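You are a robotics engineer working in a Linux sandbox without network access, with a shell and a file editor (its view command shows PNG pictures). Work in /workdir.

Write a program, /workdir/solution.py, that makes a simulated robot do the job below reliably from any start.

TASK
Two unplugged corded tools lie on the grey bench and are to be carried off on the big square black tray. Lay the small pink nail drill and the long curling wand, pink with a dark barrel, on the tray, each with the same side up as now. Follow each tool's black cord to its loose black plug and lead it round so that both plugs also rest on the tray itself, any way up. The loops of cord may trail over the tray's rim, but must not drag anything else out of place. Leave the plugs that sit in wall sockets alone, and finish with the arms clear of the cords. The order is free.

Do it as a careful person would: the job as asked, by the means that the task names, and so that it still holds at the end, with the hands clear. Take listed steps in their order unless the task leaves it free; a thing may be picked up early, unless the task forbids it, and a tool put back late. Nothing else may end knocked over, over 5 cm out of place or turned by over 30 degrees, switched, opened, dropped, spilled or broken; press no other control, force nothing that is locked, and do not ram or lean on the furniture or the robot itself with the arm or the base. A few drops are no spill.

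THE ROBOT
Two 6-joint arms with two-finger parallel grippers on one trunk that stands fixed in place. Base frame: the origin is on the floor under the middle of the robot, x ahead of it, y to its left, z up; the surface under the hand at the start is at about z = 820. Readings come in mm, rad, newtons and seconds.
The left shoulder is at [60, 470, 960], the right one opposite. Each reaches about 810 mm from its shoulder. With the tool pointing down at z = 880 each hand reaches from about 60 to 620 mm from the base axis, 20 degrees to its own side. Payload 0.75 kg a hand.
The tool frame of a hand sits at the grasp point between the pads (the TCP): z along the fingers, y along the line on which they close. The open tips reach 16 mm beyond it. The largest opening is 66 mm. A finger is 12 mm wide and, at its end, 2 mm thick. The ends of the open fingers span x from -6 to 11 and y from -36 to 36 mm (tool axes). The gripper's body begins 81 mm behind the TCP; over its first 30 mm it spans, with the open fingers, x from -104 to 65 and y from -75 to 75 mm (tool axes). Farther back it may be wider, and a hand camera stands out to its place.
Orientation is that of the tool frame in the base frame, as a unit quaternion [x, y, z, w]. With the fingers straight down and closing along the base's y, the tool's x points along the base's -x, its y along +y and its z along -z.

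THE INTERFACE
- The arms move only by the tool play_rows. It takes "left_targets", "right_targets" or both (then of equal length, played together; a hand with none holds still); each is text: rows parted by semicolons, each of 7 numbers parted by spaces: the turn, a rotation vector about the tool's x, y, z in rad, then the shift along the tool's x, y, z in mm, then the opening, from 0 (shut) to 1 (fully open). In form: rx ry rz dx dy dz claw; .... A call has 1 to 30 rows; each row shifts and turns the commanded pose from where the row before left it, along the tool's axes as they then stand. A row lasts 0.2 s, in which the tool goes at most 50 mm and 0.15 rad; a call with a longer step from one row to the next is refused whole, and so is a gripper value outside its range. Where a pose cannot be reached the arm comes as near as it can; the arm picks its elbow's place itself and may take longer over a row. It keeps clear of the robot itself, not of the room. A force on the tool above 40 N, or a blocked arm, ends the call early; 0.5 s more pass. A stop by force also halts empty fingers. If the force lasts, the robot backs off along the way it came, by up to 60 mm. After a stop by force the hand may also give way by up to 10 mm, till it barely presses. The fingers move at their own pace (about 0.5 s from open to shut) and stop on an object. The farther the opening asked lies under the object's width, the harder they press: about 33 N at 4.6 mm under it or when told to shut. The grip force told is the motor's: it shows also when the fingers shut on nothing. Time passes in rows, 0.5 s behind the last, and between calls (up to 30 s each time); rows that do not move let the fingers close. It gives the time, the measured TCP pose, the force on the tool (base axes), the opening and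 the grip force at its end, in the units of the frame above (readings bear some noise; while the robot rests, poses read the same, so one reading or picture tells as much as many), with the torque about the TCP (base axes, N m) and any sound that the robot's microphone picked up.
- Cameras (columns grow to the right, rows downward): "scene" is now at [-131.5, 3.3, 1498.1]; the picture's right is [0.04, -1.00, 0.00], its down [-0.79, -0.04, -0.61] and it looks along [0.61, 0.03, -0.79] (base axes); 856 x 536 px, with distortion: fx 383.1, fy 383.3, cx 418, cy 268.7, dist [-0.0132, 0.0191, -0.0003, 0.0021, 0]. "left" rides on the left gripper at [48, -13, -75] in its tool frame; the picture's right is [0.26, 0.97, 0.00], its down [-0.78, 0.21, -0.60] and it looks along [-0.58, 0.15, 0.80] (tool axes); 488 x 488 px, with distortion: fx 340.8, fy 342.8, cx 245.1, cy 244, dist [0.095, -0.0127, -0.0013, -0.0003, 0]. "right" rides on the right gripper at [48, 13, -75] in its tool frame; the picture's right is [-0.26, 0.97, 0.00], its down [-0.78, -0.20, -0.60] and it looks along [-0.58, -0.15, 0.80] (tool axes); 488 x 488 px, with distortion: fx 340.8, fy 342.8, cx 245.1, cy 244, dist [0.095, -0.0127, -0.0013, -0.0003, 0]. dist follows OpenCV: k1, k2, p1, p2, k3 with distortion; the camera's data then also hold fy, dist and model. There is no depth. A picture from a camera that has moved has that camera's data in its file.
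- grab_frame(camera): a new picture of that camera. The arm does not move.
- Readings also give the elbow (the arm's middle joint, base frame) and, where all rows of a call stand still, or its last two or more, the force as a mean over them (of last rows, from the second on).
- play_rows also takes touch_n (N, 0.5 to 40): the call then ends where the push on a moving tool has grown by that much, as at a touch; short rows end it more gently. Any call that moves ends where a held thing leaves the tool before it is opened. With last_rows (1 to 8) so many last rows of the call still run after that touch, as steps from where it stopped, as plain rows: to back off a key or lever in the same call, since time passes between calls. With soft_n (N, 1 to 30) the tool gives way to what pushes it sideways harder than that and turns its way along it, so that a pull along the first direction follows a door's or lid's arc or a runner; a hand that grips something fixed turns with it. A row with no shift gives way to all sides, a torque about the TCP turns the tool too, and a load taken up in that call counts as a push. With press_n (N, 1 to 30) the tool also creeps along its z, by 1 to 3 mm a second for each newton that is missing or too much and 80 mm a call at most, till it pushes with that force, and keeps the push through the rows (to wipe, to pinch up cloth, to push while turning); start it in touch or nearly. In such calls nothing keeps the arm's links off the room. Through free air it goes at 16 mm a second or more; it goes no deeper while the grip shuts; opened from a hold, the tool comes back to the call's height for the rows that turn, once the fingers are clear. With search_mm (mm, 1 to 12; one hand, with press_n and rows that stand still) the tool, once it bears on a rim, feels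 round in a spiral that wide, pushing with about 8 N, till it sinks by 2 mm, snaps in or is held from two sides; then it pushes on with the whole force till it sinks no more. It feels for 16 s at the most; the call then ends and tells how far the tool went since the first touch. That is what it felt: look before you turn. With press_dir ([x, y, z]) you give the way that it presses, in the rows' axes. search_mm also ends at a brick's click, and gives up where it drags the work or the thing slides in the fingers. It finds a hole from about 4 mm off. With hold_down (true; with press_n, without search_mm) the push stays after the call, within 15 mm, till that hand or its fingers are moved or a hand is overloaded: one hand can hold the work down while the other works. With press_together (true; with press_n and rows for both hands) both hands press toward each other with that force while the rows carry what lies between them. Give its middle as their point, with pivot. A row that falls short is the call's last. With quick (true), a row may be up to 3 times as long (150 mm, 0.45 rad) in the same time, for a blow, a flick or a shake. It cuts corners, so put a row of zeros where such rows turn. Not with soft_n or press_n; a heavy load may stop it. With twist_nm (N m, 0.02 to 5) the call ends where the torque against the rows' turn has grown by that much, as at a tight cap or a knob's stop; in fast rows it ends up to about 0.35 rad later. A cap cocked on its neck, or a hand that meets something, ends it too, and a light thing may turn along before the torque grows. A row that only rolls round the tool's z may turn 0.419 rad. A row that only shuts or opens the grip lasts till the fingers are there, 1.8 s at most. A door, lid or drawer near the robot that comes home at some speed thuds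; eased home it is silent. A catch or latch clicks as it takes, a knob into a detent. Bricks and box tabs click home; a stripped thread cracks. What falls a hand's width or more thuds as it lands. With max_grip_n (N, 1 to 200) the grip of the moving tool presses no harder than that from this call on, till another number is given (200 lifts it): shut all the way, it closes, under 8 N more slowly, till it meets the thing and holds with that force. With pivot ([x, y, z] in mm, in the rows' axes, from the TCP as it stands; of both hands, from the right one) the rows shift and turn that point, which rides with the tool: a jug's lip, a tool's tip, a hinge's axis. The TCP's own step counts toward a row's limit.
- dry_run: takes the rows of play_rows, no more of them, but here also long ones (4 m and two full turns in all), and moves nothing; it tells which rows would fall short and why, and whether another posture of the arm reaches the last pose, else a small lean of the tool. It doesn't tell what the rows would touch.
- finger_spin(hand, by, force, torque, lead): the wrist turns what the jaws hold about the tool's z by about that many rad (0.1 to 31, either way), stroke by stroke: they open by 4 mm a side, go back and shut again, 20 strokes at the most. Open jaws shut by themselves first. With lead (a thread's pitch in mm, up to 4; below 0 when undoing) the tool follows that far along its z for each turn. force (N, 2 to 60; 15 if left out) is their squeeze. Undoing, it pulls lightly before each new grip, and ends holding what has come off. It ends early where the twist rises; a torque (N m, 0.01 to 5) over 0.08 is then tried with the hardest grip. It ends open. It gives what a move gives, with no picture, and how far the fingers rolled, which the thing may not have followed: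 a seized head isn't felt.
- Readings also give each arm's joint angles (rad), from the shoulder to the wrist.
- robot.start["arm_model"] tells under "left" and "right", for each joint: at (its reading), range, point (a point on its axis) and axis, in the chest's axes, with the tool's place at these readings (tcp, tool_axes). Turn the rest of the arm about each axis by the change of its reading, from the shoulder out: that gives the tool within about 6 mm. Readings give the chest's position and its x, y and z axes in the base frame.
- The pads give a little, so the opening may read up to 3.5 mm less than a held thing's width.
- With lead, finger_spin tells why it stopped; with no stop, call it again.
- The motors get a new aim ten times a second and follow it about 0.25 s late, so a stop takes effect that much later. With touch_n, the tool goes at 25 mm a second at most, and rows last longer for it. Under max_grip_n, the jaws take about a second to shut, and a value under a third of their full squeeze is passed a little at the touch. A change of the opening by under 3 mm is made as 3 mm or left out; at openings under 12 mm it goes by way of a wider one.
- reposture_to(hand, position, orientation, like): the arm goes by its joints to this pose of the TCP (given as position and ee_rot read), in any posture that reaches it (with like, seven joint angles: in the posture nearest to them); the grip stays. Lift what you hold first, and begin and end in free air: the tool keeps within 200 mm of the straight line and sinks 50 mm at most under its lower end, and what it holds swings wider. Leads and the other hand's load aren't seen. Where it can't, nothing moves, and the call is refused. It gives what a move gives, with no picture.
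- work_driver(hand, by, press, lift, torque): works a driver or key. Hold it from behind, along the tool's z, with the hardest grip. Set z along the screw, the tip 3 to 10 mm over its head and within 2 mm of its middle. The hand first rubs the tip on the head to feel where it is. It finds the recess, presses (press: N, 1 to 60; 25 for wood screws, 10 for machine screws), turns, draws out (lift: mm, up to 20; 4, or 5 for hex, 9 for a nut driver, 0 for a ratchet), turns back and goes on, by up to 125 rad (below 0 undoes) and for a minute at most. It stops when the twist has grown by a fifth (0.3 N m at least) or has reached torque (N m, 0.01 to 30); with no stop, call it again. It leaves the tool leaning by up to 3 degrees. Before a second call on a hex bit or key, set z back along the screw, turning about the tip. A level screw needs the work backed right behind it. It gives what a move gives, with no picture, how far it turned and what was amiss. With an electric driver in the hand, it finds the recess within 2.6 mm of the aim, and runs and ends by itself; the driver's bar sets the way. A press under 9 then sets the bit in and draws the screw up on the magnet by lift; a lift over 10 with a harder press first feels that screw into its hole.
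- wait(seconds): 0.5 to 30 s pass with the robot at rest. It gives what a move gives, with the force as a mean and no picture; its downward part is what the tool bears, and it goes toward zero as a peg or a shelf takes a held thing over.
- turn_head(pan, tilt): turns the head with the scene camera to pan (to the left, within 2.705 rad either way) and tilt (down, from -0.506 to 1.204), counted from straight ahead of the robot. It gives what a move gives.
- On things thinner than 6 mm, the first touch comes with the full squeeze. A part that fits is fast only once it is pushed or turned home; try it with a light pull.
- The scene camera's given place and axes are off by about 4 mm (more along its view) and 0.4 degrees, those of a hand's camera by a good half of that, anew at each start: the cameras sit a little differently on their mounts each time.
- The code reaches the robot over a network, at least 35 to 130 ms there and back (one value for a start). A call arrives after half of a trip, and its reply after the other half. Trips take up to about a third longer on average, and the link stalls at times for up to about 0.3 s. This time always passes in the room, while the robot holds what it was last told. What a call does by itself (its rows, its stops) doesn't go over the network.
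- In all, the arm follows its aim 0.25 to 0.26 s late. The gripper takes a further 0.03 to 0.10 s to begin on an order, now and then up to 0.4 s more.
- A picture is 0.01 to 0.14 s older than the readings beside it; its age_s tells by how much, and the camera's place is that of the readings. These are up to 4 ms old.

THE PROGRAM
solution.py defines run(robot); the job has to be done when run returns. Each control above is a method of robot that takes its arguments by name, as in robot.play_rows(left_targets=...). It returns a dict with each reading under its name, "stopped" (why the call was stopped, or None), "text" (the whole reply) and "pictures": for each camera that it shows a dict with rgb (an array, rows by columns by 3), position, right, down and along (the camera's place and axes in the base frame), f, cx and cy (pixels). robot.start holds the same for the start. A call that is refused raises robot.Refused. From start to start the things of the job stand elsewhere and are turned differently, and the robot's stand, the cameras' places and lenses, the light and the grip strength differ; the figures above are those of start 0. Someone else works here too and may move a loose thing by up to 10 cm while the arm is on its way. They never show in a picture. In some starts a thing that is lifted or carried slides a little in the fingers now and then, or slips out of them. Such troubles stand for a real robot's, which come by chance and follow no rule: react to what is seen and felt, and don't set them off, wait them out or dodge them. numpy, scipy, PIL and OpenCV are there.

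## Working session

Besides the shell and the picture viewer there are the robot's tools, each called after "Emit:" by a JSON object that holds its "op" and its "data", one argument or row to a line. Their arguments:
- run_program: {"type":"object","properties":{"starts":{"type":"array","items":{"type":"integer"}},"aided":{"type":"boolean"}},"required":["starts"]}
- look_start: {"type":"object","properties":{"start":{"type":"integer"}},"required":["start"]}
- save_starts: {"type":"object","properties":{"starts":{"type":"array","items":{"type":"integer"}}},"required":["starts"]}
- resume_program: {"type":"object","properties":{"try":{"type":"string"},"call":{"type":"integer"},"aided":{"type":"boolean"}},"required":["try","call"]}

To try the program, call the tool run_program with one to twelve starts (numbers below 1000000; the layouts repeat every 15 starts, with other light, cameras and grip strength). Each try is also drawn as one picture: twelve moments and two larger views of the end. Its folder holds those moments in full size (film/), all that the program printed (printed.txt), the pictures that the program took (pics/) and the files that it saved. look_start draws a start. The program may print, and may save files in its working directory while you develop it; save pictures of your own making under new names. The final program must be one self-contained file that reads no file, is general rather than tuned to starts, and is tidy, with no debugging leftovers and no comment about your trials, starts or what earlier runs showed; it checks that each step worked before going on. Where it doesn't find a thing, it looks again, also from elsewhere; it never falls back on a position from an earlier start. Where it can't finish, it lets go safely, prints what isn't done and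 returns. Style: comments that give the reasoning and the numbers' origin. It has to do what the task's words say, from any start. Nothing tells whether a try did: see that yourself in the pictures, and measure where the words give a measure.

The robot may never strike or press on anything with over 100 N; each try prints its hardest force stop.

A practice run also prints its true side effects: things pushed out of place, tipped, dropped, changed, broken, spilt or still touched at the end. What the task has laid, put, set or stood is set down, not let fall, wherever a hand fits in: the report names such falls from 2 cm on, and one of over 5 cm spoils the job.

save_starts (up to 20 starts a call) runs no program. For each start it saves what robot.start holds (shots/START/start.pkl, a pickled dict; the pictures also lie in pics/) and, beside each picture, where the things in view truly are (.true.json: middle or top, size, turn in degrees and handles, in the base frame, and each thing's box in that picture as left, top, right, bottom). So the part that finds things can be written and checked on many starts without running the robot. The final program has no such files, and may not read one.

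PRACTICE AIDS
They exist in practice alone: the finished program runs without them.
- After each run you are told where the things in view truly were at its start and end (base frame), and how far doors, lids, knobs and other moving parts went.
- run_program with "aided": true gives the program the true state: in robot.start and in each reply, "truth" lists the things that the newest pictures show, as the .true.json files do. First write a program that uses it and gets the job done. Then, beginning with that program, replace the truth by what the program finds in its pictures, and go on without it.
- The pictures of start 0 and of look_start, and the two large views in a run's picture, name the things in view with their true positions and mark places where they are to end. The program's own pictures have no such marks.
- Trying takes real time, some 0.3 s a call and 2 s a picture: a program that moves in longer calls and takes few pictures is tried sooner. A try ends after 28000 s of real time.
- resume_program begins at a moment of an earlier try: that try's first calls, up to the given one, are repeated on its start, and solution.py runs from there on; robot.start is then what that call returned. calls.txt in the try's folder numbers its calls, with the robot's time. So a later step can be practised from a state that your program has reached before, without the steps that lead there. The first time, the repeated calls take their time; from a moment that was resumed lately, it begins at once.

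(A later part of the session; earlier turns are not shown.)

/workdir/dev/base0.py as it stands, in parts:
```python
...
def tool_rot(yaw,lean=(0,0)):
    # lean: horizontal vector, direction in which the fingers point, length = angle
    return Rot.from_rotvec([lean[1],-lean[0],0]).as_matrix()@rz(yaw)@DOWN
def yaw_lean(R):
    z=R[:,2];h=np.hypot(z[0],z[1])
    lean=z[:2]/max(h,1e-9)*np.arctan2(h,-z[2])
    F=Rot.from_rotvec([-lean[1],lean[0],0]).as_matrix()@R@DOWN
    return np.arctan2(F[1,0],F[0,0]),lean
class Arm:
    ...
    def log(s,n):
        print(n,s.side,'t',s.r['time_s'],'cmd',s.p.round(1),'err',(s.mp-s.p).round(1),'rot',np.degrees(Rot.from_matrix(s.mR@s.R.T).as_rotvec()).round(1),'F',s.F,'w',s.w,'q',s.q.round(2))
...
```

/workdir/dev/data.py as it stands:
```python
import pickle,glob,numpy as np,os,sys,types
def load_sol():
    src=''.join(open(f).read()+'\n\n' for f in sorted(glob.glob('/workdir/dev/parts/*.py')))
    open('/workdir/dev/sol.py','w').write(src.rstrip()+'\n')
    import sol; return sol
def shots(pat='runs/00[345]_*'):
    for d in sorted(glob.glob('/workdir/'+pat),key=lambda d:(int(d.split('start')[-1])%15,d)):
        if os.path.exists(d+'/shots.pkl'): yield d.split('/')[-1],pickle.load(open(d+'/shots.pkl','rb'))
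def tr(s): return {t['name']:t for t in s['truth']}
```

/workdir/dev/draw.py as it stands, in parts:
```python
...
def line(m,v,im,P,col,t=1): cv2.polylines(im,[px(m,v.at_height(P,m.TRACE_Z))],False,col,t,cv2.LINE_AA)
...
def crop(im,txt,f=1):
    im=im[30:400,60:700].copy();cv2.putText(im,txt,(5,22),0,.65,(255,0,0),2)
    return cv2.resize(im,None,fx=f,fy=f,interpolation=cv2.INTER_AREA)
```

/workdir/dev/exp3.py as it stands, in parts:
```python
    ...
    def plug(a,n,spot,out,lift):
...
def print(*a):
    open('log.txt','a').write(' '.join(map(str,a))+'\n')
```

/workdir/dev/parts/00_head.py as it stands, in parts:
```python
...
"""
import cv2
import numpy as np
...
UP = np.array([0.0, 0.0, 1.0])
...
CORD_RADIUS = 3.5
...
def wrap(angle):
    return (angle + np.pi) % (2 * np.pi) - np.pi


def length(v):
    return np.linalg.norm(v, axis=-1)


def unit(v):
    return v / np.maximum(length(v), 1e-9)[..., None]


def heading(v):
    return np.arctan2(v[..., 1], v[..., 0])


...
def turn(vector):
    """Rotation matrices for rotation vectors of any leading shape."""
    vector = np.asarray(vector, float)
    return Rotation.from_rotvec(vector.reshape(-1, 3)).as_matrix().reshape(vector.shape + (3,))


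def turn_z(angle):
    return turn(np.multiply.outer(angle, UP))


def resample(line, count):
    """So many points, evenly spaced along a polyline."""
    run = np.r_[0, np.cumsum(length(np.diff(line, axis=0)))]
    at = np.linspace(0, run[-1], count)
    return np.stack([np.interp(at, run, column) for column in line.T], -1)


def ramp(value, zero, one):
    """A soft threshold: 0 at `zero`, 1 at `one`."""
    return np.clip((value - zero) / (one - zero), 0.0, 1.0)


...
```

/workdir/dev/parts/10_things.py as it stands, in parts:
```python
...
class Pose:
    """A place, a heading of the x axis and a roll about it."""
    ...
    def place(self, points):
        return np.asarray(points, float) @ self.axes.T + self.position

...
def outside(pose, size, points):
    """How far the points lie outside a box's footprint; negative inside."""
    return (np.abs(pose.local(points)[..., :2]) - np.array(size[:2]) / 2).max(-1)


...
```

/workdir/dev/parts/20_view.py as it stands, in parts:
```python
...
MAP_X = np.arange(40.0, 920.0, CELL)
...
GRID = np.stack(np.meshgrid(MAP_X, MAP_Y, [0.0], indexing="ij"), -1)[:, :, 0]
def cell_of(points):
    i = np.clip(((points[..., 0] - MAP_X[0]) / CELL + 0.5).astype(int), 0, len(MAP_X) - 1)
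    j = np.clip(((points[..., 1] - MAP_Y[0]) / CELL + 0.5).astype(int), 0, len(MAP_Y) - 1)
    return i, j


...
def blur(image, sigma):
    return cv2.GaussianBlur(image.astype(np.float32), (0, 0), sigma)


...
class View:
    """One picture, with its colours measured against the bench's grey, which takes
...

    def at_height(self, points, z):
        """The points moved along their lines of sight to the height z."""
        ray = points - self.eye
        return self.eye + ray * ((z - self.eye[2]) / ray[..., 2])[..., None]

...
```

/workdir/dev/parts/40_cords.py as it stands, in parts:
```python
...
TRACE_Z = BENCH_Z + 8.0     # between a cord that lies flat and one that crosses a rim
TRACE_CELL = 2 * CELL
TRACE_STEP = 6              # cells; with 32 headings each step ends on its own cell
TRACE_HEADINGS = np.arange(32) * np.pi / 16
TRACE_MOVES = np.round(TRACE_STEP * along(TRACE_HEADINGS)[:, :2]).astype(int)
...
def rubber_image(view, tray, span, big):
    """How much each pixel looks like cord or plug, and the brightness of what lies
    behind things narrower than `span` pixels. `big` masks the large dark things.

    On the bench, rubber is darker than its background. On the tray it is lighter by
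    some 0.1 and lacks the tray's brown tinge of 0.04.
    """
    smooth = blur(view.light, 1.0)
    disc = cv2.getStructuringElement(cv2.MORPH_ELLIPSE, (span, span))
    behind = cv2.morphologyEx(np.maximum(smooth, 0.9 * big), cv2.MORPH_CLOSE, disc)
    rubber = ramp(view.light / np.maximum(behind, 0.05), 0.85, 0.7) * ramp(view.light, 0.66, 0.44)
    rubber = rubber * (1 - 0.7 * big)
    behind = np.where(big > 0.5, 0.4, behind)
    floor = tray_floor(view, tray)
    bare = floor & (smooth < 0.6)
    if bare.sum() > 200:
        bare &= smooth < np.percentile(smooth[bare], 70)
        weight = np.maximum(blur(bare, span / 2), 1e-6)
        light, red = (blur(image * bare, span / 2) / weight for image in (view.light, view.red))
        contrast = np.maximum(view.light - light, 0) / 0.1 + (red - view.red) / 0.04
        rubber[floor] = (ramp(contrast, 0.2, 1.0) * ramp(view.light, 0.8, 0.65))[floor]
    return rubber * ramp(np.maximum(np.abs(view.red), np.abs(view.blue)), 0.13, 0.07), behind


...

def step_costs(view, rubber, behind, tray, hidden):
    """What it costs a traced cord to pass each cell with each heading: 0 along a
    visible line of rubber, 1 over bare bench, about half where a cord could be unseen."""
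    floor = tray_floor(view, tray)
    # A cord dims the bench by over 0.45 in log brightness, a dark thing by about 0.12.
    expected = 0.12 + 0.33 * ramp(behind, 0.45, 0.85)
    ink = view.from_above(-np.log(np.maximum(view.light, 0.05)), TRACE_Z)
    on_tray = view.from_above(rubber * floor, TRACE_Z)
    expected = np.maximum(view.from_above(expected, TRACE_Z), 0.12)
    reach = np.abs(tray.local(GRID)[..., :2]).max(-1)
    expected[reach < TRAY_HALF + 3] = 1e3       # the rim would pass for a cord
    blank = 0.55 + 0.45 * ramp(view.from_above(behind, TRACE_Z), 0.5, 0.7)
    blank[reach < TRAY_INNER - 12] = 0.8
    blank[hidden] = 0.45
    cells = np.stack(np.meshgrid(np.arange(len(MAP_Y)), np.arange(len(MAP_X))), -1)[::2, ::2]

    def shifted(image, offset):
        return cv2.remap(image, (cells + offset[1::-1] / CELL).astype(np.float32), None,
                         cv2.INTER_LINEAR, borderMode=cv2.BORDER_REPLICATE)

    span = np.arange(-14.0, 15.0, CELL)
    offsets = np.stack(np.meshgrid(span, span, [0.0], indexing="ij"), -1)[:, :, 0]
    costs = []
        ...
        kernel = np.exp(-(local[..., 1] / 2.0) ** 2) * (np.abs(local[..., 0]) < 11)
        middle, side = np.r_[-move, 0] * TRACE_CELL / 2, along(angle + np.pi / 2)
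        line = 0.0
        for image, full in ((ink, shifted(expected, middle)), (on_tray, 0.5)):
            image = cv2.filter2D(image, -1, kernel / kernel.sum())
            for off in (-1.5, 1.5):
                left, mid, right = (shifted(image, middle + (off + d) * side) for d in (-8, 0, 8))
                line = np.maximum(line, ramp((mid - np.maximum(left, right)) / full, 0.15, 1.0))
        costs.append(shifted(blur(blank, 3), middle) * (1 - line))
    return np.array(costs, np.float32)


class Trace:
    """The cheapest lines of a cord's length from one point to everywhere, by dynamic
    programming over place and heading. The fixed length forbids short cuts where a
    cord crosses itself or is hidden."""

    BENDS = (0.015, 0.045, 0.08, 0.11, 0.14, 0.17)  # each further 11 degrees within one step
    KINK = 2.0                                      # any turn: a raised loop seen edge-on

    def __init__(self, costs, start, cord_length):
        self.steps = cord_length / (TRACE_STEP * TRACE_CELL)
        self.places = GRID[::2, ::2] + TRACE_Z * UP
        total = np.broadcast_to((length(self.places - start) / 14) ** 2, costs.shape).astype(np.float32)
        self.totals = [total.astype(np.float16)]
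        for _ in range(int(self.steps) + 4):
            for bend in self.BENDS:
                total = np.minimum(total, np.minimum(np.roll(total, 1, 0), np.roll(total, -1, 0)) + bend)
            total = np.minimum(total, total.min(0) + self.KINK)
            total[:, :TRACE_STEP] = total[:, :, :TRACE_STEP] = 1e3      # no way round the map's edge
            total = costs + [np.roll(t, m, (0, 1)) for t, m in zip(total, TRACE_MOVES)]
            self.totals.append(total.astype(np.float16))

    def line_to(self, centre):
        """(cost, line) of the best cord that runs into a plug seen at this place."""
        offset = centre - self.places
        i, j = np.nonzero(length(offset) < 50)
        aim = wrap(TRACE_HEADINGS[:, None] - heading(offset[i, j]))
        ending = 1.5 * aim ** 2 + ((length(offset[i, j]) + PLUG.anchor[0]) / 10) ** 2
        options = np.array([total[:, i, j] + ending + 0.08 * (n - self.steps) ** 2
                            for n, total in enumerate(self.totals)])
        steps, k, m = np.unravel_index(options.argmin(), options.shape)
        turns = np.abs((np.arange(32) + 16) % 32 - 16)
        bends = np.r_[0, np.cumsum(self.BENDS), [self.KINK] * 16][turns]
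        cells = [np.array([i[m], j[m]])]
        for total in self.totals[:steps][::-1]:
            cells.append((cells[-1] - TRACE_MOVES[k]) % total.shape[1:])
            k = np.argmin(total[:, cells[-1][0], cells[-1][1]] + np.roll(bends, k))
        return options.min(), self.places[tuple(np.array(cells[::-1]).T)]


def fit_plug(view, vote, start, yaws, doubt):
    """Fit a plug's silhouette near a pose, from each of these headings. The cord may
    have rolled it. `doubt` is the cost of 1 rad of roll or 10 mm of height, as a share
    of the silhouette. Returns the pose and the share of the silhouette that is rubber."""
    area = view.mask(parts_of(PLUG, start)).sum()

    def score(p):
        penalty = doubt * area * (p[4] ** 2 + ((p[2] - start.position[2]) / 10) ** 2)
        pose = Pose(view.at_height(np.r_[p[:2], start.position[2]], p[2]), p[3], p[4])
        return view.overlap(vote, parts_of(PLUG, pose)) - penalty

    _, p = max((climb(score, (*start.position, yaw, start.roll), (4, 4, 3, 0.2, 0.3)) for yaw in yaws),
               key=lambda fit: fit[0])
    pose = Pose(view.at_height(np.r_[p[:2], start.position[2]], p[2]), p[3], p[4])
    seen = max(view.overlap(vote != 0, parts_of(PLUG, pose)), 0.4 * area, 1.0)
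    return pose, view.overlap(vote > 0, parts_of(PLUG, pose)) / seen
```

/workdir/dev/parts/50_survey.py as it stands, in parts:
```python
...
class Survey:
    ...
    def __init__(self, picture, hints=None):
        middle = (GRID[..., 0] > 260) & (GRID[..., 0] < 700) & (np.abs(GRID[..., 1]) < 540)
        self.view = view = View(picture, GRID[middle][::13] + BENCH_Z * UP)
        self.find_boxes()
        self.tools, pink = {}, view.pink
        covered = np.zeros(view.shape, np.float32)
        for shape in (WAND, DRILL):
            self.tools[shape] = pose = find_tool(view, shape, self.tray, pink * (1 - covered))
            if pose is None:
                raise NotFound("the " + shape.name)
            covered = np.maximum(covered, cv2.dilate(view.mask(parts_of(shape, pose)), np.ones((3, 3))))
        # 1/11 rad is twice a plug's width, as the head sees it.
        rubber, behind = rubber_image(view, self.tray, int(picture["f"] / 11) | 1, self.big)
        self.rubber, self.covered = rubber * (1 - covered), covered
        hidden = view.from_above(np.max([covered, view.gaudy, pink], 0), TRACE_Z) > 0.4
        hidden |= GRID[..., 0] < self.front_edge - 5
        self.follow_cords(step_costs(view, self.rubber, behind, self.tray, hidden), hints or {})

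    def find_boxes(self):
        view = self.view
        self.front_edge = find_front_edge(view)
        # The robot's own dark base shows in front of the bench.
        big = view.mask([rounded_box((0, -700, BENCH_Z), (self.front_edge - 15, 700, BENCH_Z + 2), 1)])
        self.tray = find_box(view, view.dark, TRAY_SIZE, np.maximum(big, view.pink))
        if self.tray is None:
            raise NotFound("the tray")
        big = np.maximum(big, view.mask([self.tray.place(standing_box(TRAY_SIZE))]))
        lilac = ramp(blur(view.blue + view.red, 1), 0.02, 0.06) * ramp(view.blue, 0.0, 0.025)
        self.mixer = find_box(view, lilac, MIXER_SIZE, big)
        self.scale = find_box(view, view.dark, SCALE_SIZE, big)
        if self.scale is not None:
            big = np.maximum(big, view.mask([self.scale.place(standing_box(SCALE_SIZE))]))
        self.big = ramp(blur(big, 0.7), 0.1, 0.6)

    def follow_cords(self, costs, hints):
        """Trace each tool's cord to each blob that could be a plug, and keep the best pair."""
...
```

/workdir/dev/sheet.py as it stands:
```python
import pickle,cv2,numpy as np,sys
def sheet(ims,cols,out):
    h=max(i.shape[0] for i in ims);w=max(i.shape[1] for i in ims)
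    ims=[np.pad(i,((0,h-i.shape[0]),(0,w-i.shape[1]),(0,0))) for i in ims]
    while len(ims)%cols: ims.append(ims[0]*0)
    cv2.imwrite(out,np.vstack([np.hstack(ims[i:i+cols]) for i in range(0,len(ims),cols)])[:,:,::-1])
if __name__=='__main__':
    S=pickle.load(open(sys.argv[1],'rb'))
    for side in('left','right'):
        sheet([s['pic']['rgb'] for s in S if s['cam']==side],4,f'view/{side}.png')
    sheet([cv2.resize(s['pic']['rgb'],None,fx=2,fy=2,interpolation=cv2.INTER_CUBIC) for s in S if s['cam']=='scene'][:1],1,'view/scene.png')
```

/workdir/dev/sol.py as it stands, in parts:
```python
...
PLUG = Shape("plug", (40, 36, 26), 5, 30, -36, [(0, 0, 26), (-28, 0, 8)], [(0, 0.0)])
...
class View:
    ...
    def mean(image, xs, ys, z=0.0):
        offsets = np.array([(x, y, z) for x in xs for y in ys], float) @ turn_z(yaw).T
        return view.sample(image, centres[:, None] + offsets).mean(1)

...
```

View /workdir/view/a.png

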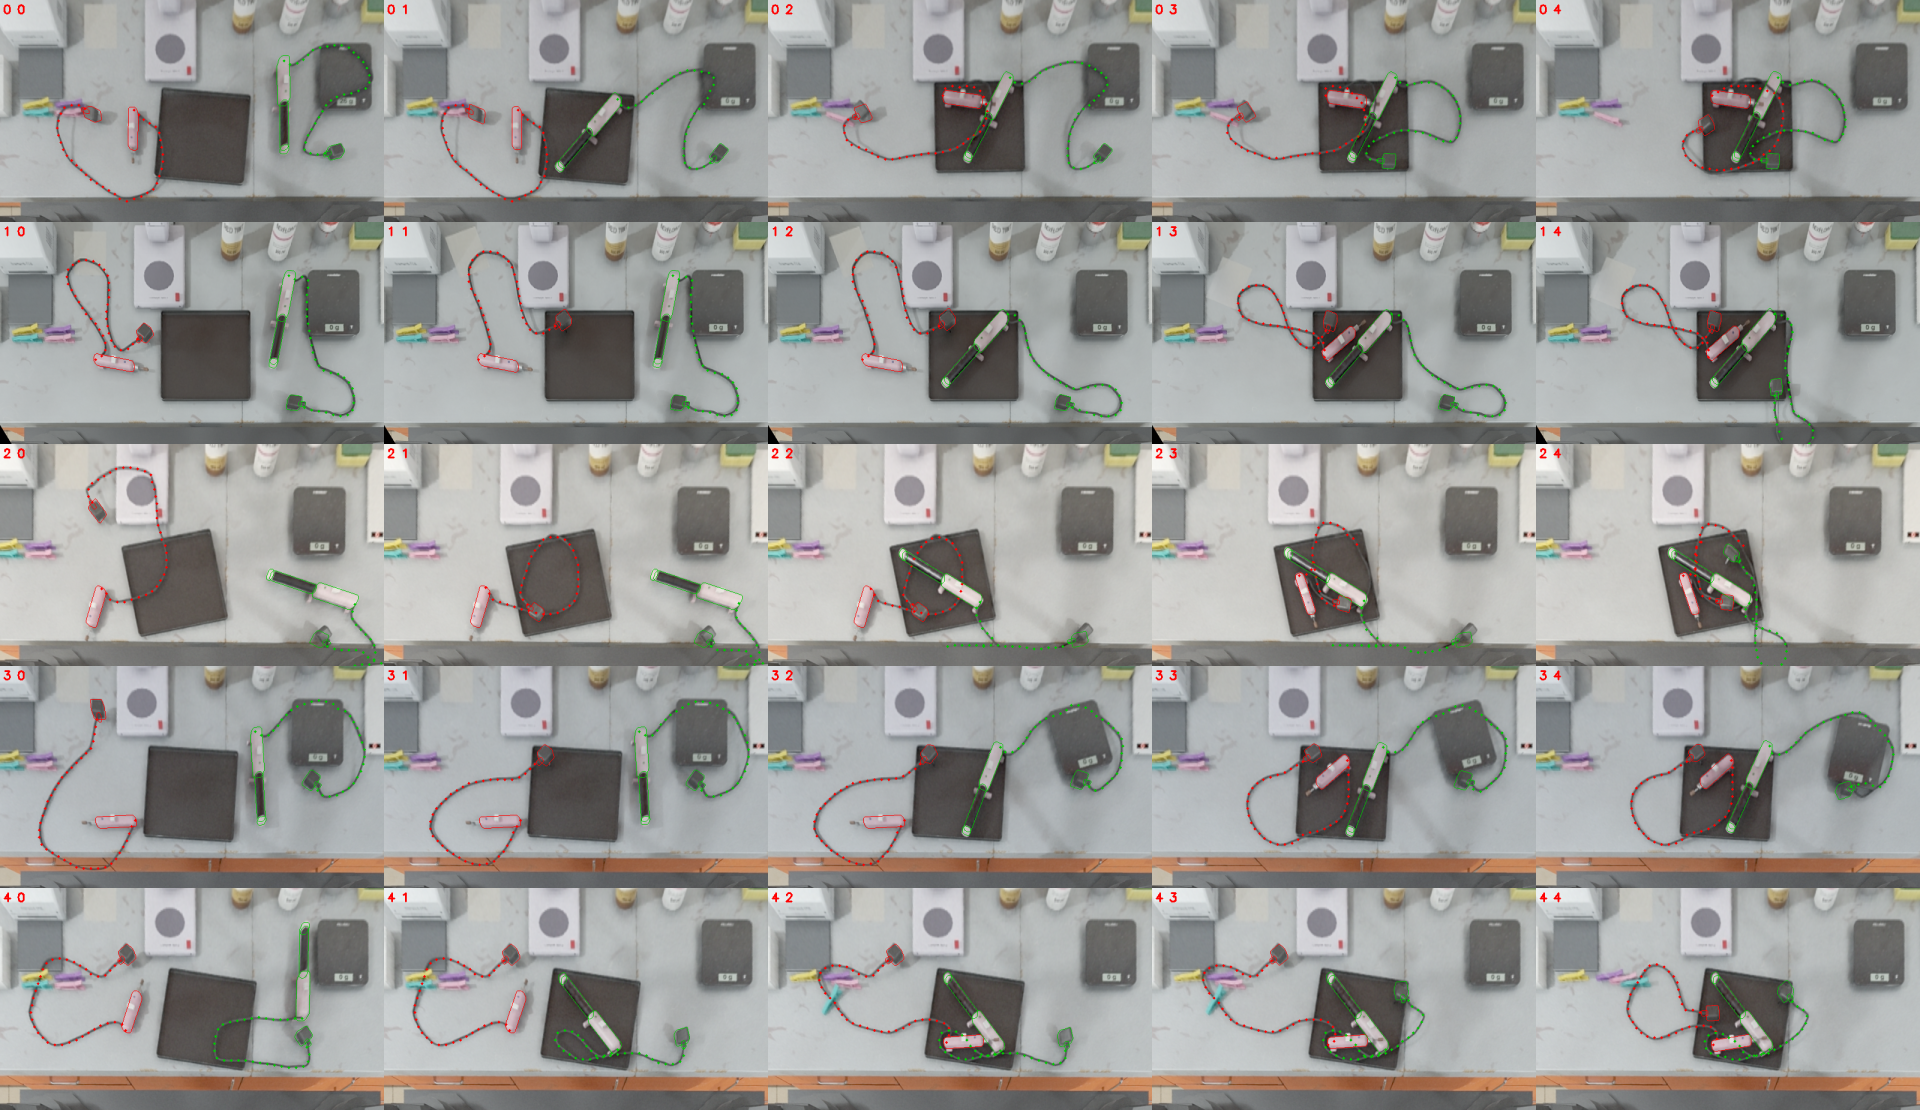

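View /workdir/view/b.png

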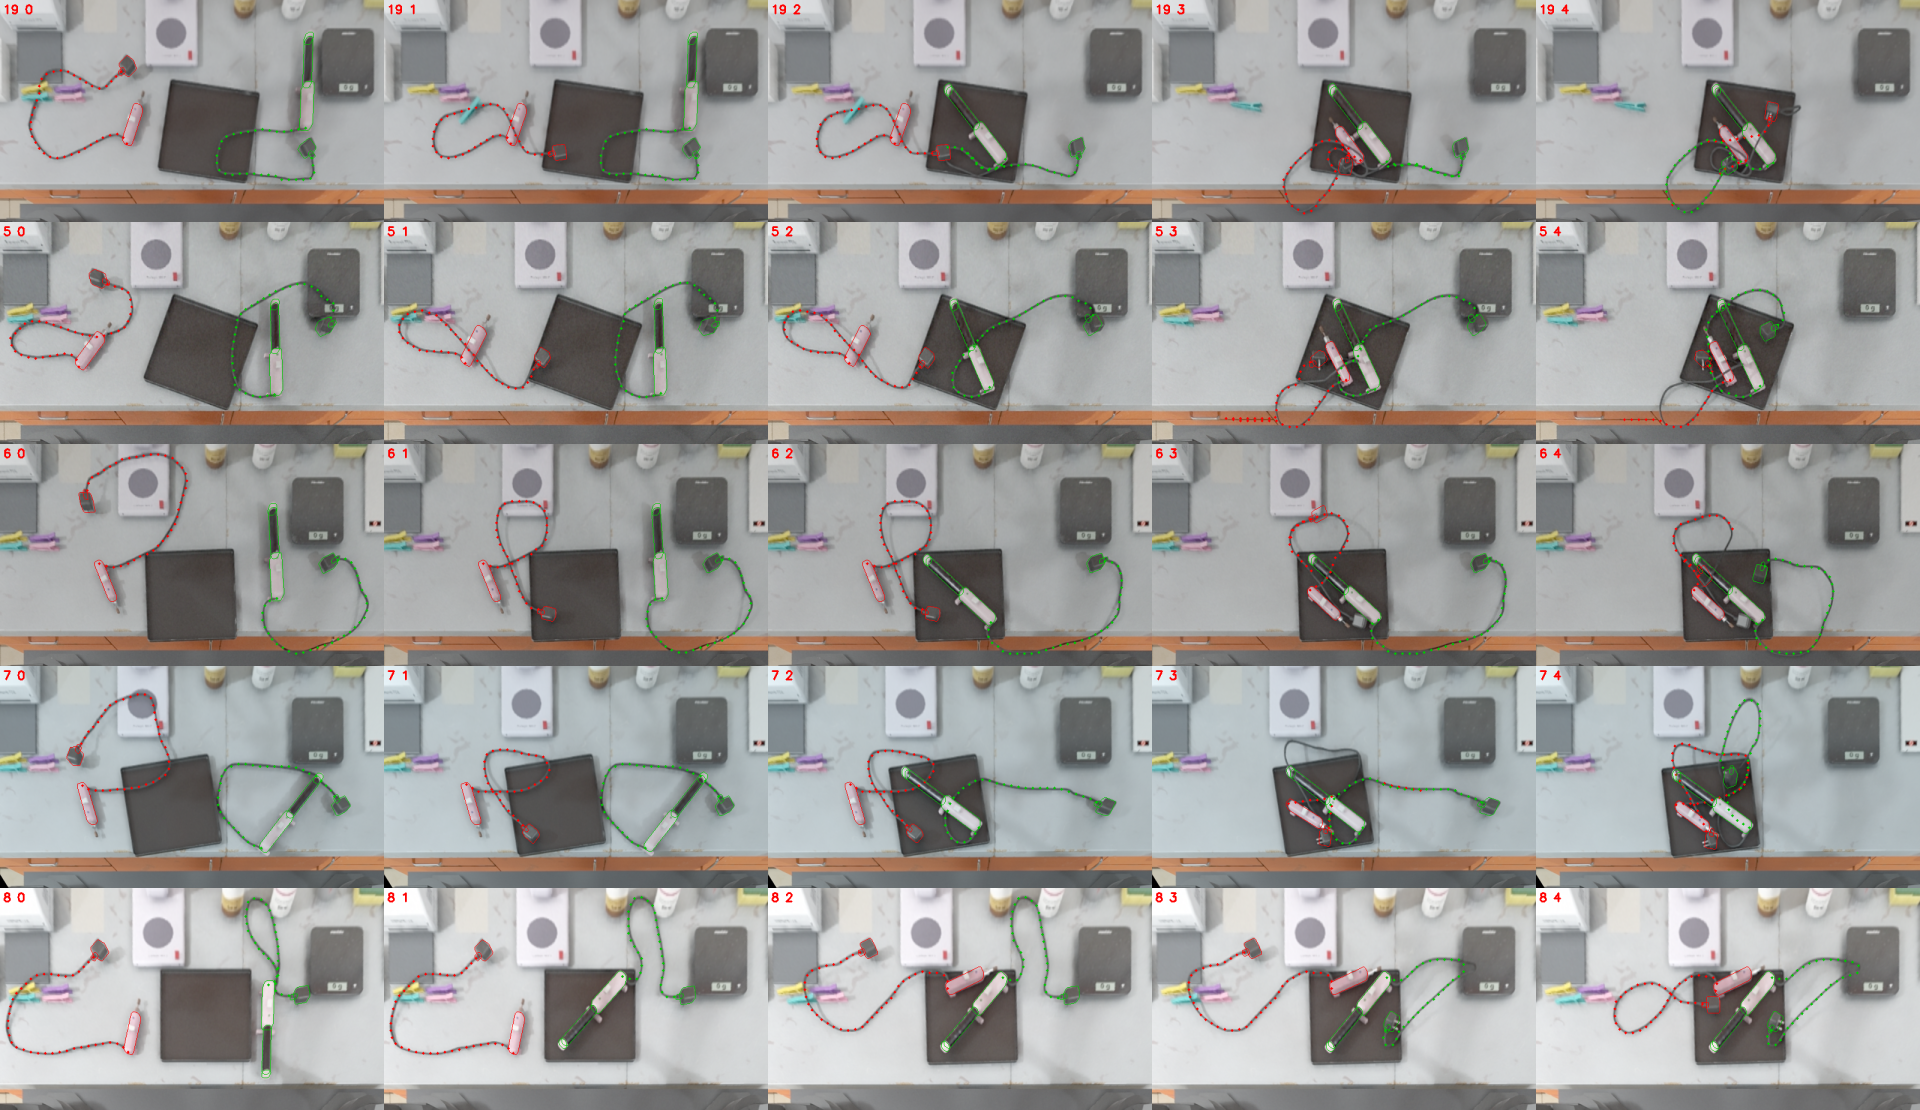

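View /workdir/view/c.png

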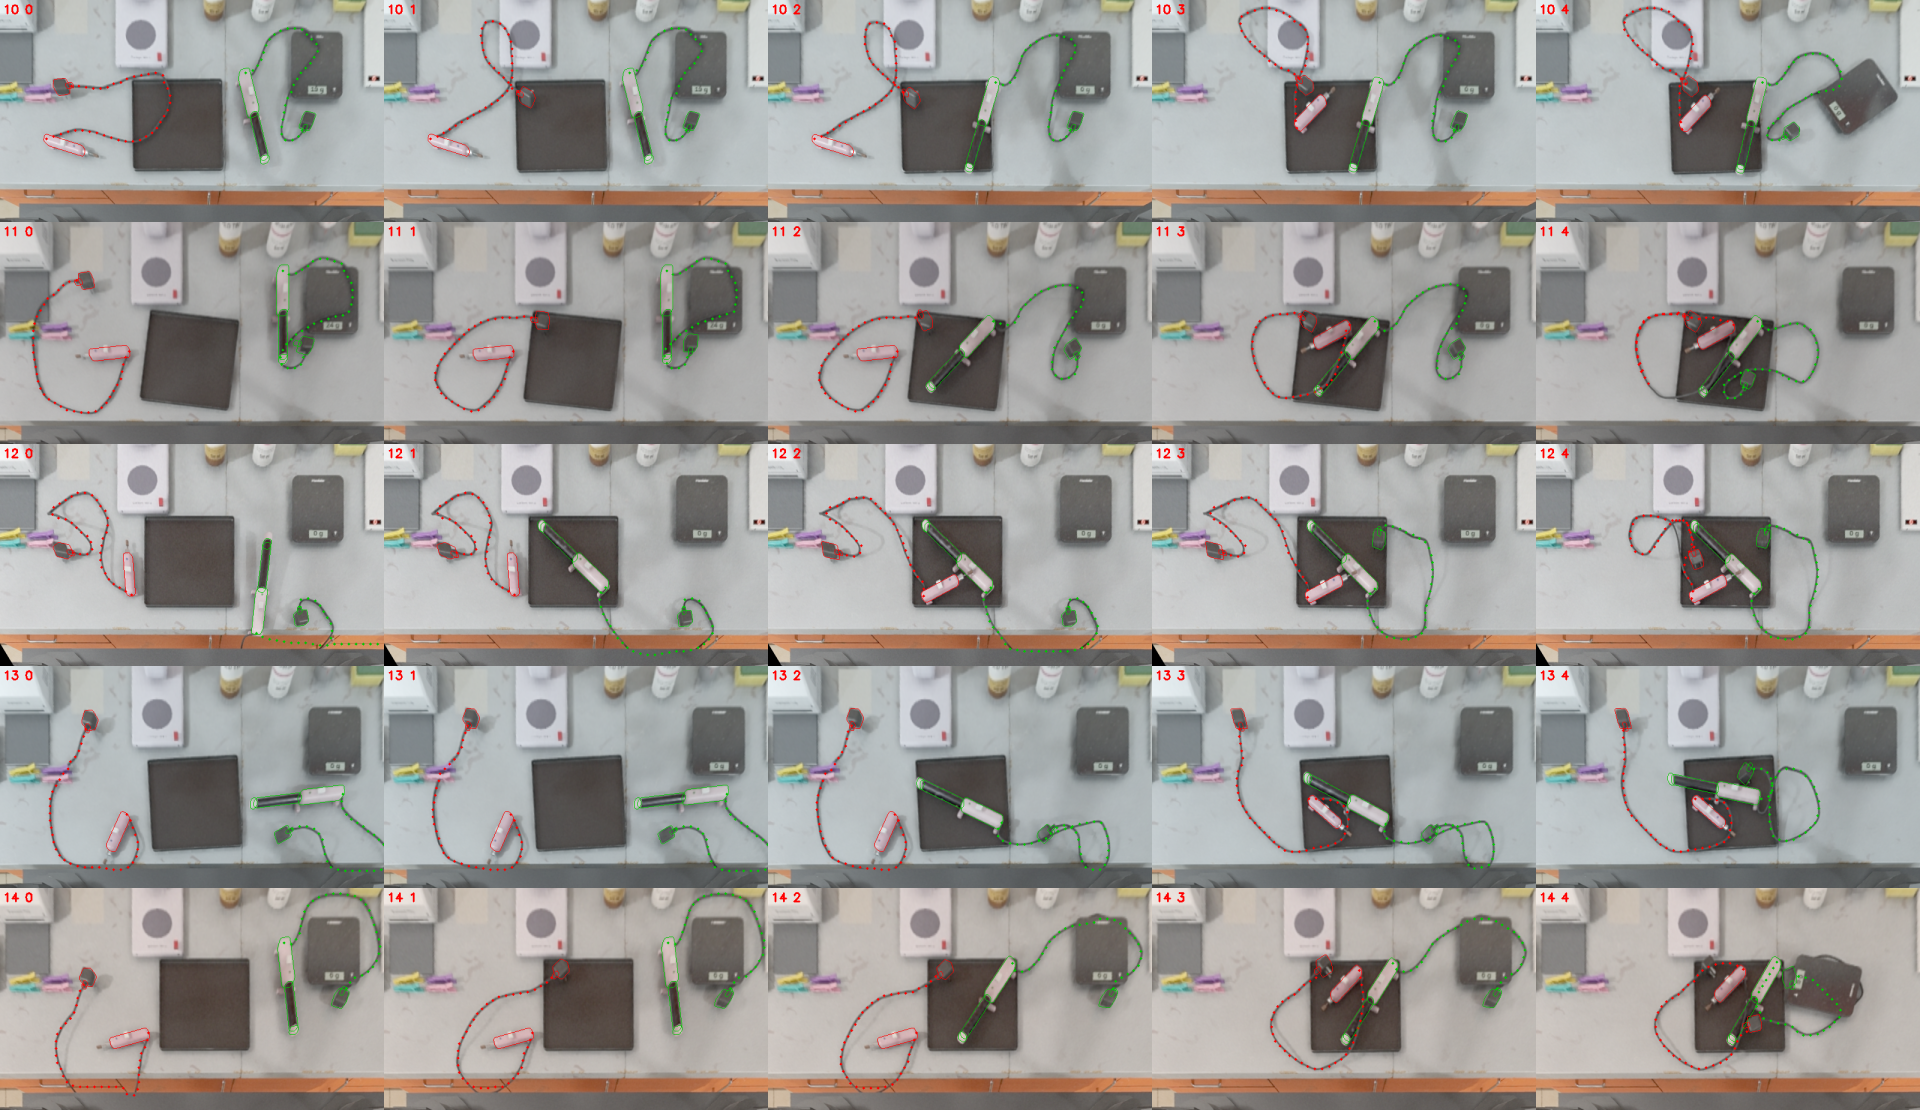

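```bash
cd /workdir/dev && python3 - <<'E'
p='parts/40_cords.py';s=open(p).read()
a=s.index('class Trace');b=s.index('def fit_plug')
s=s[:a]+'''class Trace:
    """The cheapest lines of a cord's length from one point to everywhere, by dynamic
    programming over place and heading. The fixed length forbids short cuts where a
    cord crosses itself or is hidden. Costs are counted in hundredths, for speed."""

    BENDS = (2, 4, 8, 11, 14, 17)   # each further 11 degrees within one step
    KINK = 200                      # any turn at all: a raised loop seen edge-on
    NEVER = 20000

    def __init__(self, costs, start, cord_length):
        self.steps = cord_length / (TRACE_STEP * TRACE_CELL)
        self.places = GRID[::2, ::2] + TRACE_Z * UP
        costs = np.round(100 * costs).astype(np.int16)
        first = np.minimum(length(self.places - start) ** 2 / 2, self.NEVER).astype(np.int16)
        self.totals = [np.repeat(first[None], 32, 0)]
        for _ in range(int(self.steps) + 4):
            total = self.totals[-1][np.arange(-len(self.BENDS), 32 + len(self.BENDS)) % 32]
            for bend in self.BENDS:
                total = np.minimum(total[1:-1], np.minimum(total[:-2], total[2:]) + bend)
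            total = np.minimum(total, total.min(0) + self.KINK)
            total[:, :TRACE_STEP] = total[:, :, :TRACE_STEP] = self.NEVER   # no way round the map
            self.totals.append(costs + [np.roll(t, m, (0, 1)) for t, m in zip(total, TRACE_MOVES)])

    def line_to(self, centre):
        """(cost, line) of the best cord that runs into a plug seen at this place."""
        offset = centre - self.places
        i, j = np.nonzero(length(offset) < 50)
        aim = wrap(TRACE_HEADINGS[:, None] - heading(offset[i, j]))
        ending = 1.5 * aim ** 2 + ((length(offset[i, j]) + PLUG.anchor[0]) / 10) ** 2
        options = np.array([total[:, i, j] / 100 + ending + 0.08 * (n - self.steps) ** 2
                            for n, total in enumerate(self.totals)])
        steps, k, m = np.unravel_index(options.argmin(), options.shape)
        turns = np.abs((np.arange(32) + 16) % 32 - 16)
        bends = np.r_[0, np.cumsum(self.BENDS), [self.KINK] * 16][turns]
        cells = [np.array([i[m], j[m]])]
        for total in self.totals[:steps][::-1]:
            cells.append((cells[-1] - TRACE_MOVES[k]) % total.shape[1:])
            k = np.argmin(total[:, cells[-1][0], cells[-1][1]] + np.roll(bends, k))
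        return options.min(), self.places[tuple(np.array(cells[::-1]).T)]


'''+s[b:]
s=s.replace("def step_costs(view, rubber, behind, tray, hidden):","def step_costs(view, rubber, behind, tray, hidden, front_edge):")
s=s.replace("    blank[hidden] = 0.45\n","    blank[hidden] = blank[MAP_X < front_edge] = 0.45\n")
s=s.replace("        costs.append(shifted","        if abs(np.cos(angle)) < 0.5:            # the edge itself would pass for a cord\n            line[MAP_X[::2] < front_edge + 4] *= 0.25\n        costs.append(shifted")
s=s.replace("(ramp(contrast, 0.2, 1.0) * ramp(view.light, 0.8, 0.65))","(ramp(contrast, 0.3, 1.0) * ramp(view.light, 1.05, 0.9))")
s=s.replace("    rubber = ramp(view.light / np.maximum(behind, 0.05), 0.85, 0.7) * ramp(view.light, 0.66, 0.44)\n","""    gloss = 0.2 * ramp(view.steepness(), 0.72, 0.85)    # seen from above, it mirrors the lamps
    rubber = ramp(view.light / np.maximum(behind, 0.05), 0.85, 0.7) * ramp(view.light - gloss, 0.64, 0.44)
""")
open(p,'w').write(s)
p='parts/20_view.py';s=open(p).read()
s=s.replace('''    def at_height''','''    def steepness(self):
        """For each pixel, the sine of the angle at which it looks down."""
        v, u = np.indices(self.shape)
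        rays = np.dstack([u - self.lens["cx"], v - self.lens["cy"], np.full(self.shape, self.lens["f"])])
        return -unit(rays) @ self.axes[2]

    def at_height''')
open(p,'w').write(s)
p='parts/50_survey.py';s=open(p).read()
s=s.replace('''        hidden |= GRID[..., 0] < self.front_edge - 5
        self.follow_cords(step_costs(view, self.rubber, behind, self.tray, hidden), hints or {})''','''        costs = step_costs(view, self.rubber, behind, self.tray, hidden, self.front_edge)
        self.follow_cords(costs, hints or {})''').replace("self.front_edge - 15","self.front_edge - 2")
open(p,'w').write(s)
E
cat > parts/60_model.py <<'E'
# ---------------------------------------------------------------- the cord's model

LINKS = 16              # about 55 mm each; the last one is the plug
BENDING_LENGTH = 80.0   # the cube root of stiffness over weight per length
FRICTION = 0.8
PLUG_WEIGHT = 500.0     # forces are counted in mm of cord that weigh as much
ROOT = 1.0
MEMORY = 1.0
ROUNDS = 4


def skew(v):
    matrix = np.zeros(v.shape + (3,), v.dtype)
    matrix[..., [2, 0, 1], [1, 2, 0]] = v
    return matrix - matrix.swapaxes(-1, -2)


def small_turn(v):
    """Like turn(), for short vectors, and much quicker (Cayley's formula)."""
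    half = skew(v / 2)
    return np.eye(3, dtype=v.dtype) + (half + half @ half) * (2 / (1 + (v * v).sum(-1) / 4))[..., None, None]


def turn_between(start, end):
    """The rotation vectors, in the base frame, that take one set of frames to another."""
    m = end @ np.ascontiguousarray(start.swapaxes(-1, -2))
    sine = (m - m.swapaxes(-1, -2))[..., [2, 0, 1], [1, 2, 0]]
    size = length(sine) + 1e-6
    return sine * (np.arctan2(size, m[..., 0, 0] + m[..., 1, 1] + m[..., 2, 2] - 1) / size)[..., None]


class Cords:
    """Many copies of one cord: a chain of springy links, fixed in its tool, that sags,
    rests on the bench and slides there with friction. Each link's frame has x along it."""

    FIELDS = ("root", "root_axes", "frames", "rest", "stuck", "load", "tension", "stiffness", "friction")
    CHAIN = 2 * np.eye(LINKS) - np.eye(LINKS, k=1) - np.eye(LINKS, k=-1)
    MOVED_BY = np.kron(np.tri(LINKS), np.ones((3, 3))).astype(np.float32)

    def __init__(self, shape, pose, points):
        """One cord, at ease as it runs through these points, the last being the plug's middle."""
        link = CORD_LENGTH[shape] / (LINKS - 1)
        self.lengths = np.float32([link] * (LINKS - 1) + [-PLUG.anchor[0]])
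        self.weights = np.float32([link] * (LINKS - 1) + [PLUG_WEIGHT])
        self.radii = np.float32([CORD_RADIUS] * (LINKS - 2) + [PLUG.rest - 4] * 2)
        self.root, self.root_axes = pose.place(shape.anchor), pose.axes
        steps = unit(np.diff(np.vstack([self.root, points]), axis=0))
        self.frames = turn_z(heading(steps)) @ turn(np.outer(np.arcsin(steps[:, 2]), (0, -1, 0)))
        self.rest = np.vstack([pose.axes[None], self.frames[:-1]]).swapaxes(1, 2) @ self.frames
        self.stuck, self.load, self.tension = points[:, :2], self.weights, self.weights
        self.stiffness, self.friction = BENDING_LENGTH ** 3 / link, FRICTION
        for name in self.FIELDS:
            setattr(self, name, np.float32([getattr(self, name)]))

    def take(self, index):
        """Copies of the cords with these indices."""
        other = copy.copy(self)
        for name in self.FIELDS:
            setattr(other, name, getattr(self, name)[np.asarray(index)])
        return other

    def nodes(self):
        return self.root[:, None] + np.cumsum(self.lengths[:, None] * self.frames[..., 0], 1)

    def settle(self, ground, plug=None, pull=None):
        """Let the cords come to rest, by a few Newton steps on the links' turns.

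        `plug` holds the plugs' (positions, axes) while they are in the hand. `pull` ties
        the nodes to where they stick with springs this stiff, in place of friction.
        """
        count, eye = len(self.root), np.eye(3, dtype=np.float32)
        chain = self.CHAIN.copy()
        chain[-1, -1] = 1 if plug is None else 31
        chain[0, 0] = 1 + ROOT
        springs = self.stiffness[:, None, None] * np.kron(chain + 0.02 * np.eye(LINKS), eye).astype(np.float32)
        for _ in range(ROUNDS):
            tangents = self.frames[..., 0]
            arms, nodes = self.lengths[:, None] * tangents, self.nodes()
            eased = np.concatenate([self.root_axes[:, None], self.frames[:, :-1]], 1) @ self.rest
            moments = self.stiffness[:, None, None] * turn_between(self.frames, eased)
            moments[:, 0] *= ROOT
            torques = moments.copy()
            torques[:, :-1] -= moments[:, 1:]

            # Each node is held along three directions: x and y by friction, and the ground's normal.
            under = ground[cell_of(nodes)]
            ways = np.tile(eye, (count, LINKS, 1, 1))
            ways[:, :, 2, :2] = -under[..., 1:3]
            gap = nodes[..., 2] - self.radii - under[..., 0] - 1
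            slip = nodes[..., :2] - self.stuck
            firm = np.empty_like(nodes)
            firm[..., :2] = (self.friction[:, None] * self.load / np.maximum(length(slip), 2)
                             if pull is None else pull)[..., None]
            firm[..., 2] = self.weights / (1 + np.maximum(gap, 0))
            pushes = -firm * np.dstack([slip, np.minimum(gap, 0)])
            if plug is not None:
                ways[:, -1], firm[:, -1] = eye, 500
                pushes[:, -1] = 500 * (plug[0] - nodes[:, -1])
                torques[:, -1] += 30 * self.stiffness[:, None] * turn_between(self.frames[:, -1], plug[1])

            levers = skew(arms).reshape(count, -1, 3)
            torques += np.cross(arms, self.carried(pushes, ways))
            slopes = ways.reshape(count, -1, 3) @ levers.swapaxes(1, 2) * self.MOVED_BY
            system = slopes.swapaxes(1, 2) @ (slopes * (firm + 0.1).reshape(count, -1, 1)) + springs
            swing = (self.tension * self.lengths)[..., None, None] * (
                eye - tangents[..., None] * tangents[..., None, :])     # a taut link resists turning
            np.einsum("biaic->biac", system.reshape(count, LINKS, 3, LINKS, 3))[...] += swing
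            step = np.linalg.solve(system, torques.reshape(count, -1, 1))
            pushes -= firm * (slopes @ step).reshape(firm.shape)
            self.load = 0.5 * self.load + 0.5 * np.where(gap < 3, pushes[..., 2], 0).clip(0, 3 * self.weights)
            self.tension = length(self.carried(pushes, ways))
            step *= 0.5 / np.maximum(np.abs(step).max(1, keepdims=True), 0.5)
            self.frames = small_turn(step.reshape(arms.shape)) @ self.frames
        if pull is None:
            slip = self.nodes()[..., :2] - self.stuck
            self.stuck = self.stuck + slip * (1 - 2 / np.maximum(length(slip), 2))[..., None]

    def carried(self, pushes, ways):
        """The force that each link passes on."""
        forces = (pushes[..., None, :] @ ways)[..., 0, :]
        forces[..., 2] -= self.weights
        return np.cumsum(forces[:, ::-1], 1)[:, ::-1]
E
sed -i 's/^import cv2$/import copy\n\nimport cv2/' parts/00_head.py
time python3 t2.py
```

```text
0 0   -4   -1   -2 r-37/ 27|   2    2   -2 r 13/  1|0.97 0.88 0.80 [(-28.1, 0, 1), (-23.6, 0, 3), (-22.
1 0   -3   -2   -5 r -9/  2|  -5    1    6 r  0/  4|0.96 0.85 0.73 [(-32.3, 0, 1), (-25.4, 0, 2), (-22.
2 0    8    2   -4 r 13/  4| -21   15   34 r -4/ 45|0.92 0.87 0.80 [(-25.4, 1, 0), (-15.8, 4, 0), (-15.
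3 0    2    1    8 r  9/  3|  -5    0  -11 r  0/ 15|0.96 0.87 0.78 [(-30.6, 1, 0), (-21.7, 2, 0), (-21.
4 0   -3   -0   -5 r-15/  5| -12   10   -5 r -9/ 23|0.97 0.86 0.76 [(-33.0, 0, 1), (-26.7, 3, 1), (-25.
19 0    2    3   -5 r-15/  5|  -9    2   -7 r -6/ 23|0.94 0.84 0.66 [(-32.6, 1, 0), (-28.0, 2, 0), (-27.
5 0    0   -0   -4 r 19/  3|  -7   10  -53 r 17/  5|0.90 0.84 0.70 [(-28.0, 0, 1), (-24.8, 2, 1), (-20.
6 0    1   -4    5 r-17/  1|   0    5    0 r -6/  1|0.76 0.88 0.80 [(-31.5, 1, 0), (-23.6, 1, 3), (-20.
7 0   -3   -1   -6 r 21/  5|   3    6    3 r -6/ 10|0.91 0.88 0.81 [(-30.7, 1, 0), (-27.8, 3, 0), (-27.
8 0    3    6    1 r-13/  9|   3   -4    2 r  2/  1|0.76 0.84 0.68 [(-31.5, 1, 0), (-28.5, 2, 0), (-28.
10 0    6    0   -4 r 17/  7|  -3    0   -2 r -4/  1|0.89 0.88 0.81 [(-33.4, 0, 1), (-22.7, 3, 1), (-21.
11 0    1    2    1 r-17/  1|  -8    7 -104 r  4/  1|0.94 0.88 0.60 [(-29.4, 1, 0), (-28.1, 2, 0), (-25.
12 0   -4  -17  -40 r 34/ 29|  -0    3   -2 r -9/  5|0.94 0.85 0.85 [(-24.9, 0, 1), (-22.0, 0, 2), (-16.
13 0   -0    3   -0 r-17/  2|  -9    5    4 r-11/ 42|0.95 0.86 0.72 [(-28.8, 0, 1), (-23.5, 0, 2), (-20.
14 0   -5    1    0 r-17/  7|   1    2    4 r  0/  0|0.95 0.83 0.67 [(-28.4, 1, 0), (-21.4, 3, 0), (-19.
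real	4m40.410s
user	8m2.367s
sys	0m38.449s
```

```bash
cd /workdir/dev && cat > fit.py <<'E'
import os;os.environ['OMP_NUM_THREADS']=os.environ['OPENBLAS_NUM_THREADS']='1'
from data import *
import time,cv2,draw,base0
from sheet import sheet
m=load_sol();cv2.setNumThreads(1)
SV=pickle.load(open('surveys.pkl','rb'))
P=lambda t:None if t is None else m.Pose(*t)
def ground(D,skip):
    h=np.zeros(m.GRID.shape[:2],'f4')
    o=m.outside(P(D['tray']),m.TRAY_SIZE,m.GRID);h[o<8]=14;h[o<-14]=4
    for k,s in(('scale',m.SCALE_SIZE),('mixer',m.MIXER_SIZE)):
        if D[k]: h[m.outside(P(D[k]),s,m.GRID)<8]=s[2]
    h=m.blur(h,5);g=np.gradient(h,2.)
    return np.dstack([h+820,*g]).astype('f4')
def lift(v,G,sh,pose,plug,line):
    line=line.copy();line[0]=v.at_height(pose.place(sh.anchor),m.TRACE_Z);line[-1]=v.at_height(plug.place(m.PLUG.anchor),m.TRACE_Z)
    pts=m.resample(line,m.LINKS)[1:]
    z=G[m.cell_of(pts)][:,0]+4;z[-1]=plug.position[2];z[-2]=max(z[-2],z[-1]-10);z[-3]=max(z[-3],z[-1]-20);z[0]=max(z[0],pose.position[2]-6)
    return np.vstack([v.at_height(pts,z),plug.position])
CASES=[]
for d,S in shots('runs/00[45]_*'):
    n=int(d.split('start')[-1])
    sc=[s for s in S if s['cam']=='scene' and not s['tag'].startswith('over')]
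    B=m.GRID[110:330:4,130:670:4].reshape(-1,3)+820*m.UP
    for k in range(1,5):
        name=sc[k]['tag'][6:];sh=m.DRILL if 'drill' in name else m.WAND
        if (n in(3,10,14,2,12,13) and sh is m.WAND) or (n,k) in((13,1),(19,4),(19,3),(7,3),(7,4),(5,3),(6,3),(4,3),(4,4)): continue
        H={s['tag'].split()[0]:s for s in S if s['cam']!='scene' and s['tag'].split(' ',1)[1]==name}
        v=m.View(sc[k]['pic'],B)
        def st(k):
            D=SV[d,k];a,b,l=D[sh.name];G=ground(D,sh);return P(a),lift(v,G,sh,P(a),P(b),l),G,P(b)
        s0,s1,s2=st(0),st(k-1),st(k)
        (p1,R1,_,_),(p2,R2,_,_)=H['held']['arm'],H['over']['arm']
        shy=470 if sh is m.DRILL else -470
        hd=lambda p:np.arctan2(p[1]-shy,p[0]-60)
        y1,l1=base0.yaw_lean(R1);y2,l2=base0.yaw_lean(R2);y1=hd(p1)+m.wrap(y1-hd(p1));y2=hd(p2)+m.wrap(y2-hd(p2))
        z0=852 if 'plug' in name else 841 if sh is m.DRILL else 847
        W=np.array([[*p1[:2],z0,y1,*l1],[*p1,y1,*l1],[*p2[:2],p1[2]+5,y2,*l2],[*p2[:2],z0+4,y2,*l2]])
        W[:,:2]+=(SV[d,0]['tray'][0]-tr(sc[0])['serving tray']['centre'])[:2]
        W[:,3]*=80;L=m.length(np.diff(W,axis=0)).sum();W=m.resample(W,int(L/20)+2);W[:,3]/=80
        R=np.array([base0.tool_rot(w[3],w[4:]) for w in W]);R=R@R[0].T
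        CASES.append(dict(n=n,k=k,name=name,sh=sh,s0=s0[:2],s1=s1,s2=s2[:2],R=R,p=W[:,:3],im=draw.top(m,v),v=types.SimpleNamespace(eye=v.eye)))
        CASES[-1]['v'].at_height=types.MethodType(m.View.at_height,CASES[-1]['v'])
def sim(c,Ls,mus):
    sh=c['sh'];pose,pts,G,plug=c['s1']
    C=m.Cords(sh,pose,pts);r0=m.Cords(sh,*c['s0']).rest
    C.rest=(m.turn(m.MEMORY*m.turn_between(C.rest,r0))@C.rest).astype('f4')
    C=C.take([0]*len(Ls));C.stiffness=np.float32(Ls**3/C.lengths[0]);C.friction=np.float32(mus)
    for i in range(3): C.settle(G,pull=np.float32(30))
    C.stuck=C.nodes()[...,:2]
    a,A=(C.nodes()[:,-1],C.frames[:,-1]) if 'plug' in c['name'] else (C.root,C.root_axes)
    for R,p in zip(c['R'],c['p']):
        q=((a-c['p'][0])@R.T+p).astype('f4'),(R@A).astype('f4')
        if 'plug' in c['name']: C.settle(G,q)
        else: C.root,C.root_axes=q;C.settle(G)
    if 'plug' not in c['name']: C.root=np.float32([c['s2'][0].place(sh.anchor)]*len(Ls));C.root_axes=np.float32([c['s2'][0].axes]*len(Ls))
    for i in range(4): C.settle(G)
    N=C.nodes();v=c['v']
    return m.length(v.at_height(N,828)-v.at_height(c['s2'][1],828)).mean(1),N
if __name__=='__main__':
    Lv=np.array([45,60,75,90,105,120,140.]);mv=np.array([.3,.5,.8,1.1,1.5]);Ls,mus=[a.ravel() for a in np.meshgrid(Lv,mv)]
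    np.set_printoptions(precision=1,suppress=True,linewidth=200)
    for kw in eval(sys.argv[1]):
        old={k:getattr(m,k) for k in kw};m.__dict__.update(kw);t=time.time()
        R=[sim(c,Ls,mus) for c in CASES];E=np.array([r[0] for r in R]);sc=np.exp(np.log(E).mean(0));b=sc.argmin()
        print(kw,'best',Ls[b],mus[b],'geo %.1f mean %.1f'%(sc[b],E[:,b].mean()),round(time.time()-t))
        if not kw: print(sc.reshape(len(mv),-1))
        m.__dict__.update(old)
    ims=[]
    for c,r in zip(CASES,R):
        im=c['im'].copy();draw.line(m,c['v'],im,c['s1'][1],(0,100,255),2);draw.line(m,c['v'],im,r[1][b],(255,0,0),3);ims.append(draw.crop(im,'%d %s %.0f'%(c['n'],c['name'],r[0][b]),.48))
    sheet(ims,6,'../view/a.png')
E
python3 fit.py "[dict(MEMORY=.5),dict(ROOT=.1),dict(PLUG_WEIGHT=250),dict(ROUNDS=8),{}]"
```

```text
{'MEMORY': 0.5} best 140.0 0.3 geo 35.3 mean 50.9 10
{'ROOT': 0.1} best 140.0 0.3 geo 44.2 mean 60.9 11
{'PLUG_WEIGHT': 250} best 140.0 0.3 geo 35.8 mean 52.8 10
{'ROUNDS': 8} best 140.0 0.3 geo 34.5 mean 51.3 19
{} best 140.0 0.3 geo 35.3 mean 52.4 9
[[75.3 69.4 60.1 48.4 42.4 37.4 35.3]
 [76.  73.3 66.8 58.1 48.8 43.7 38.9]
 [76.1 74.8 71.3 64.2 56.7 49.2 42.6]
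 [76.4 75.2 72.7 68.4 61.2 54.1 46. ]
 [77.1 75.8 73.9 71.  64.7 58.6 50.6]]
```

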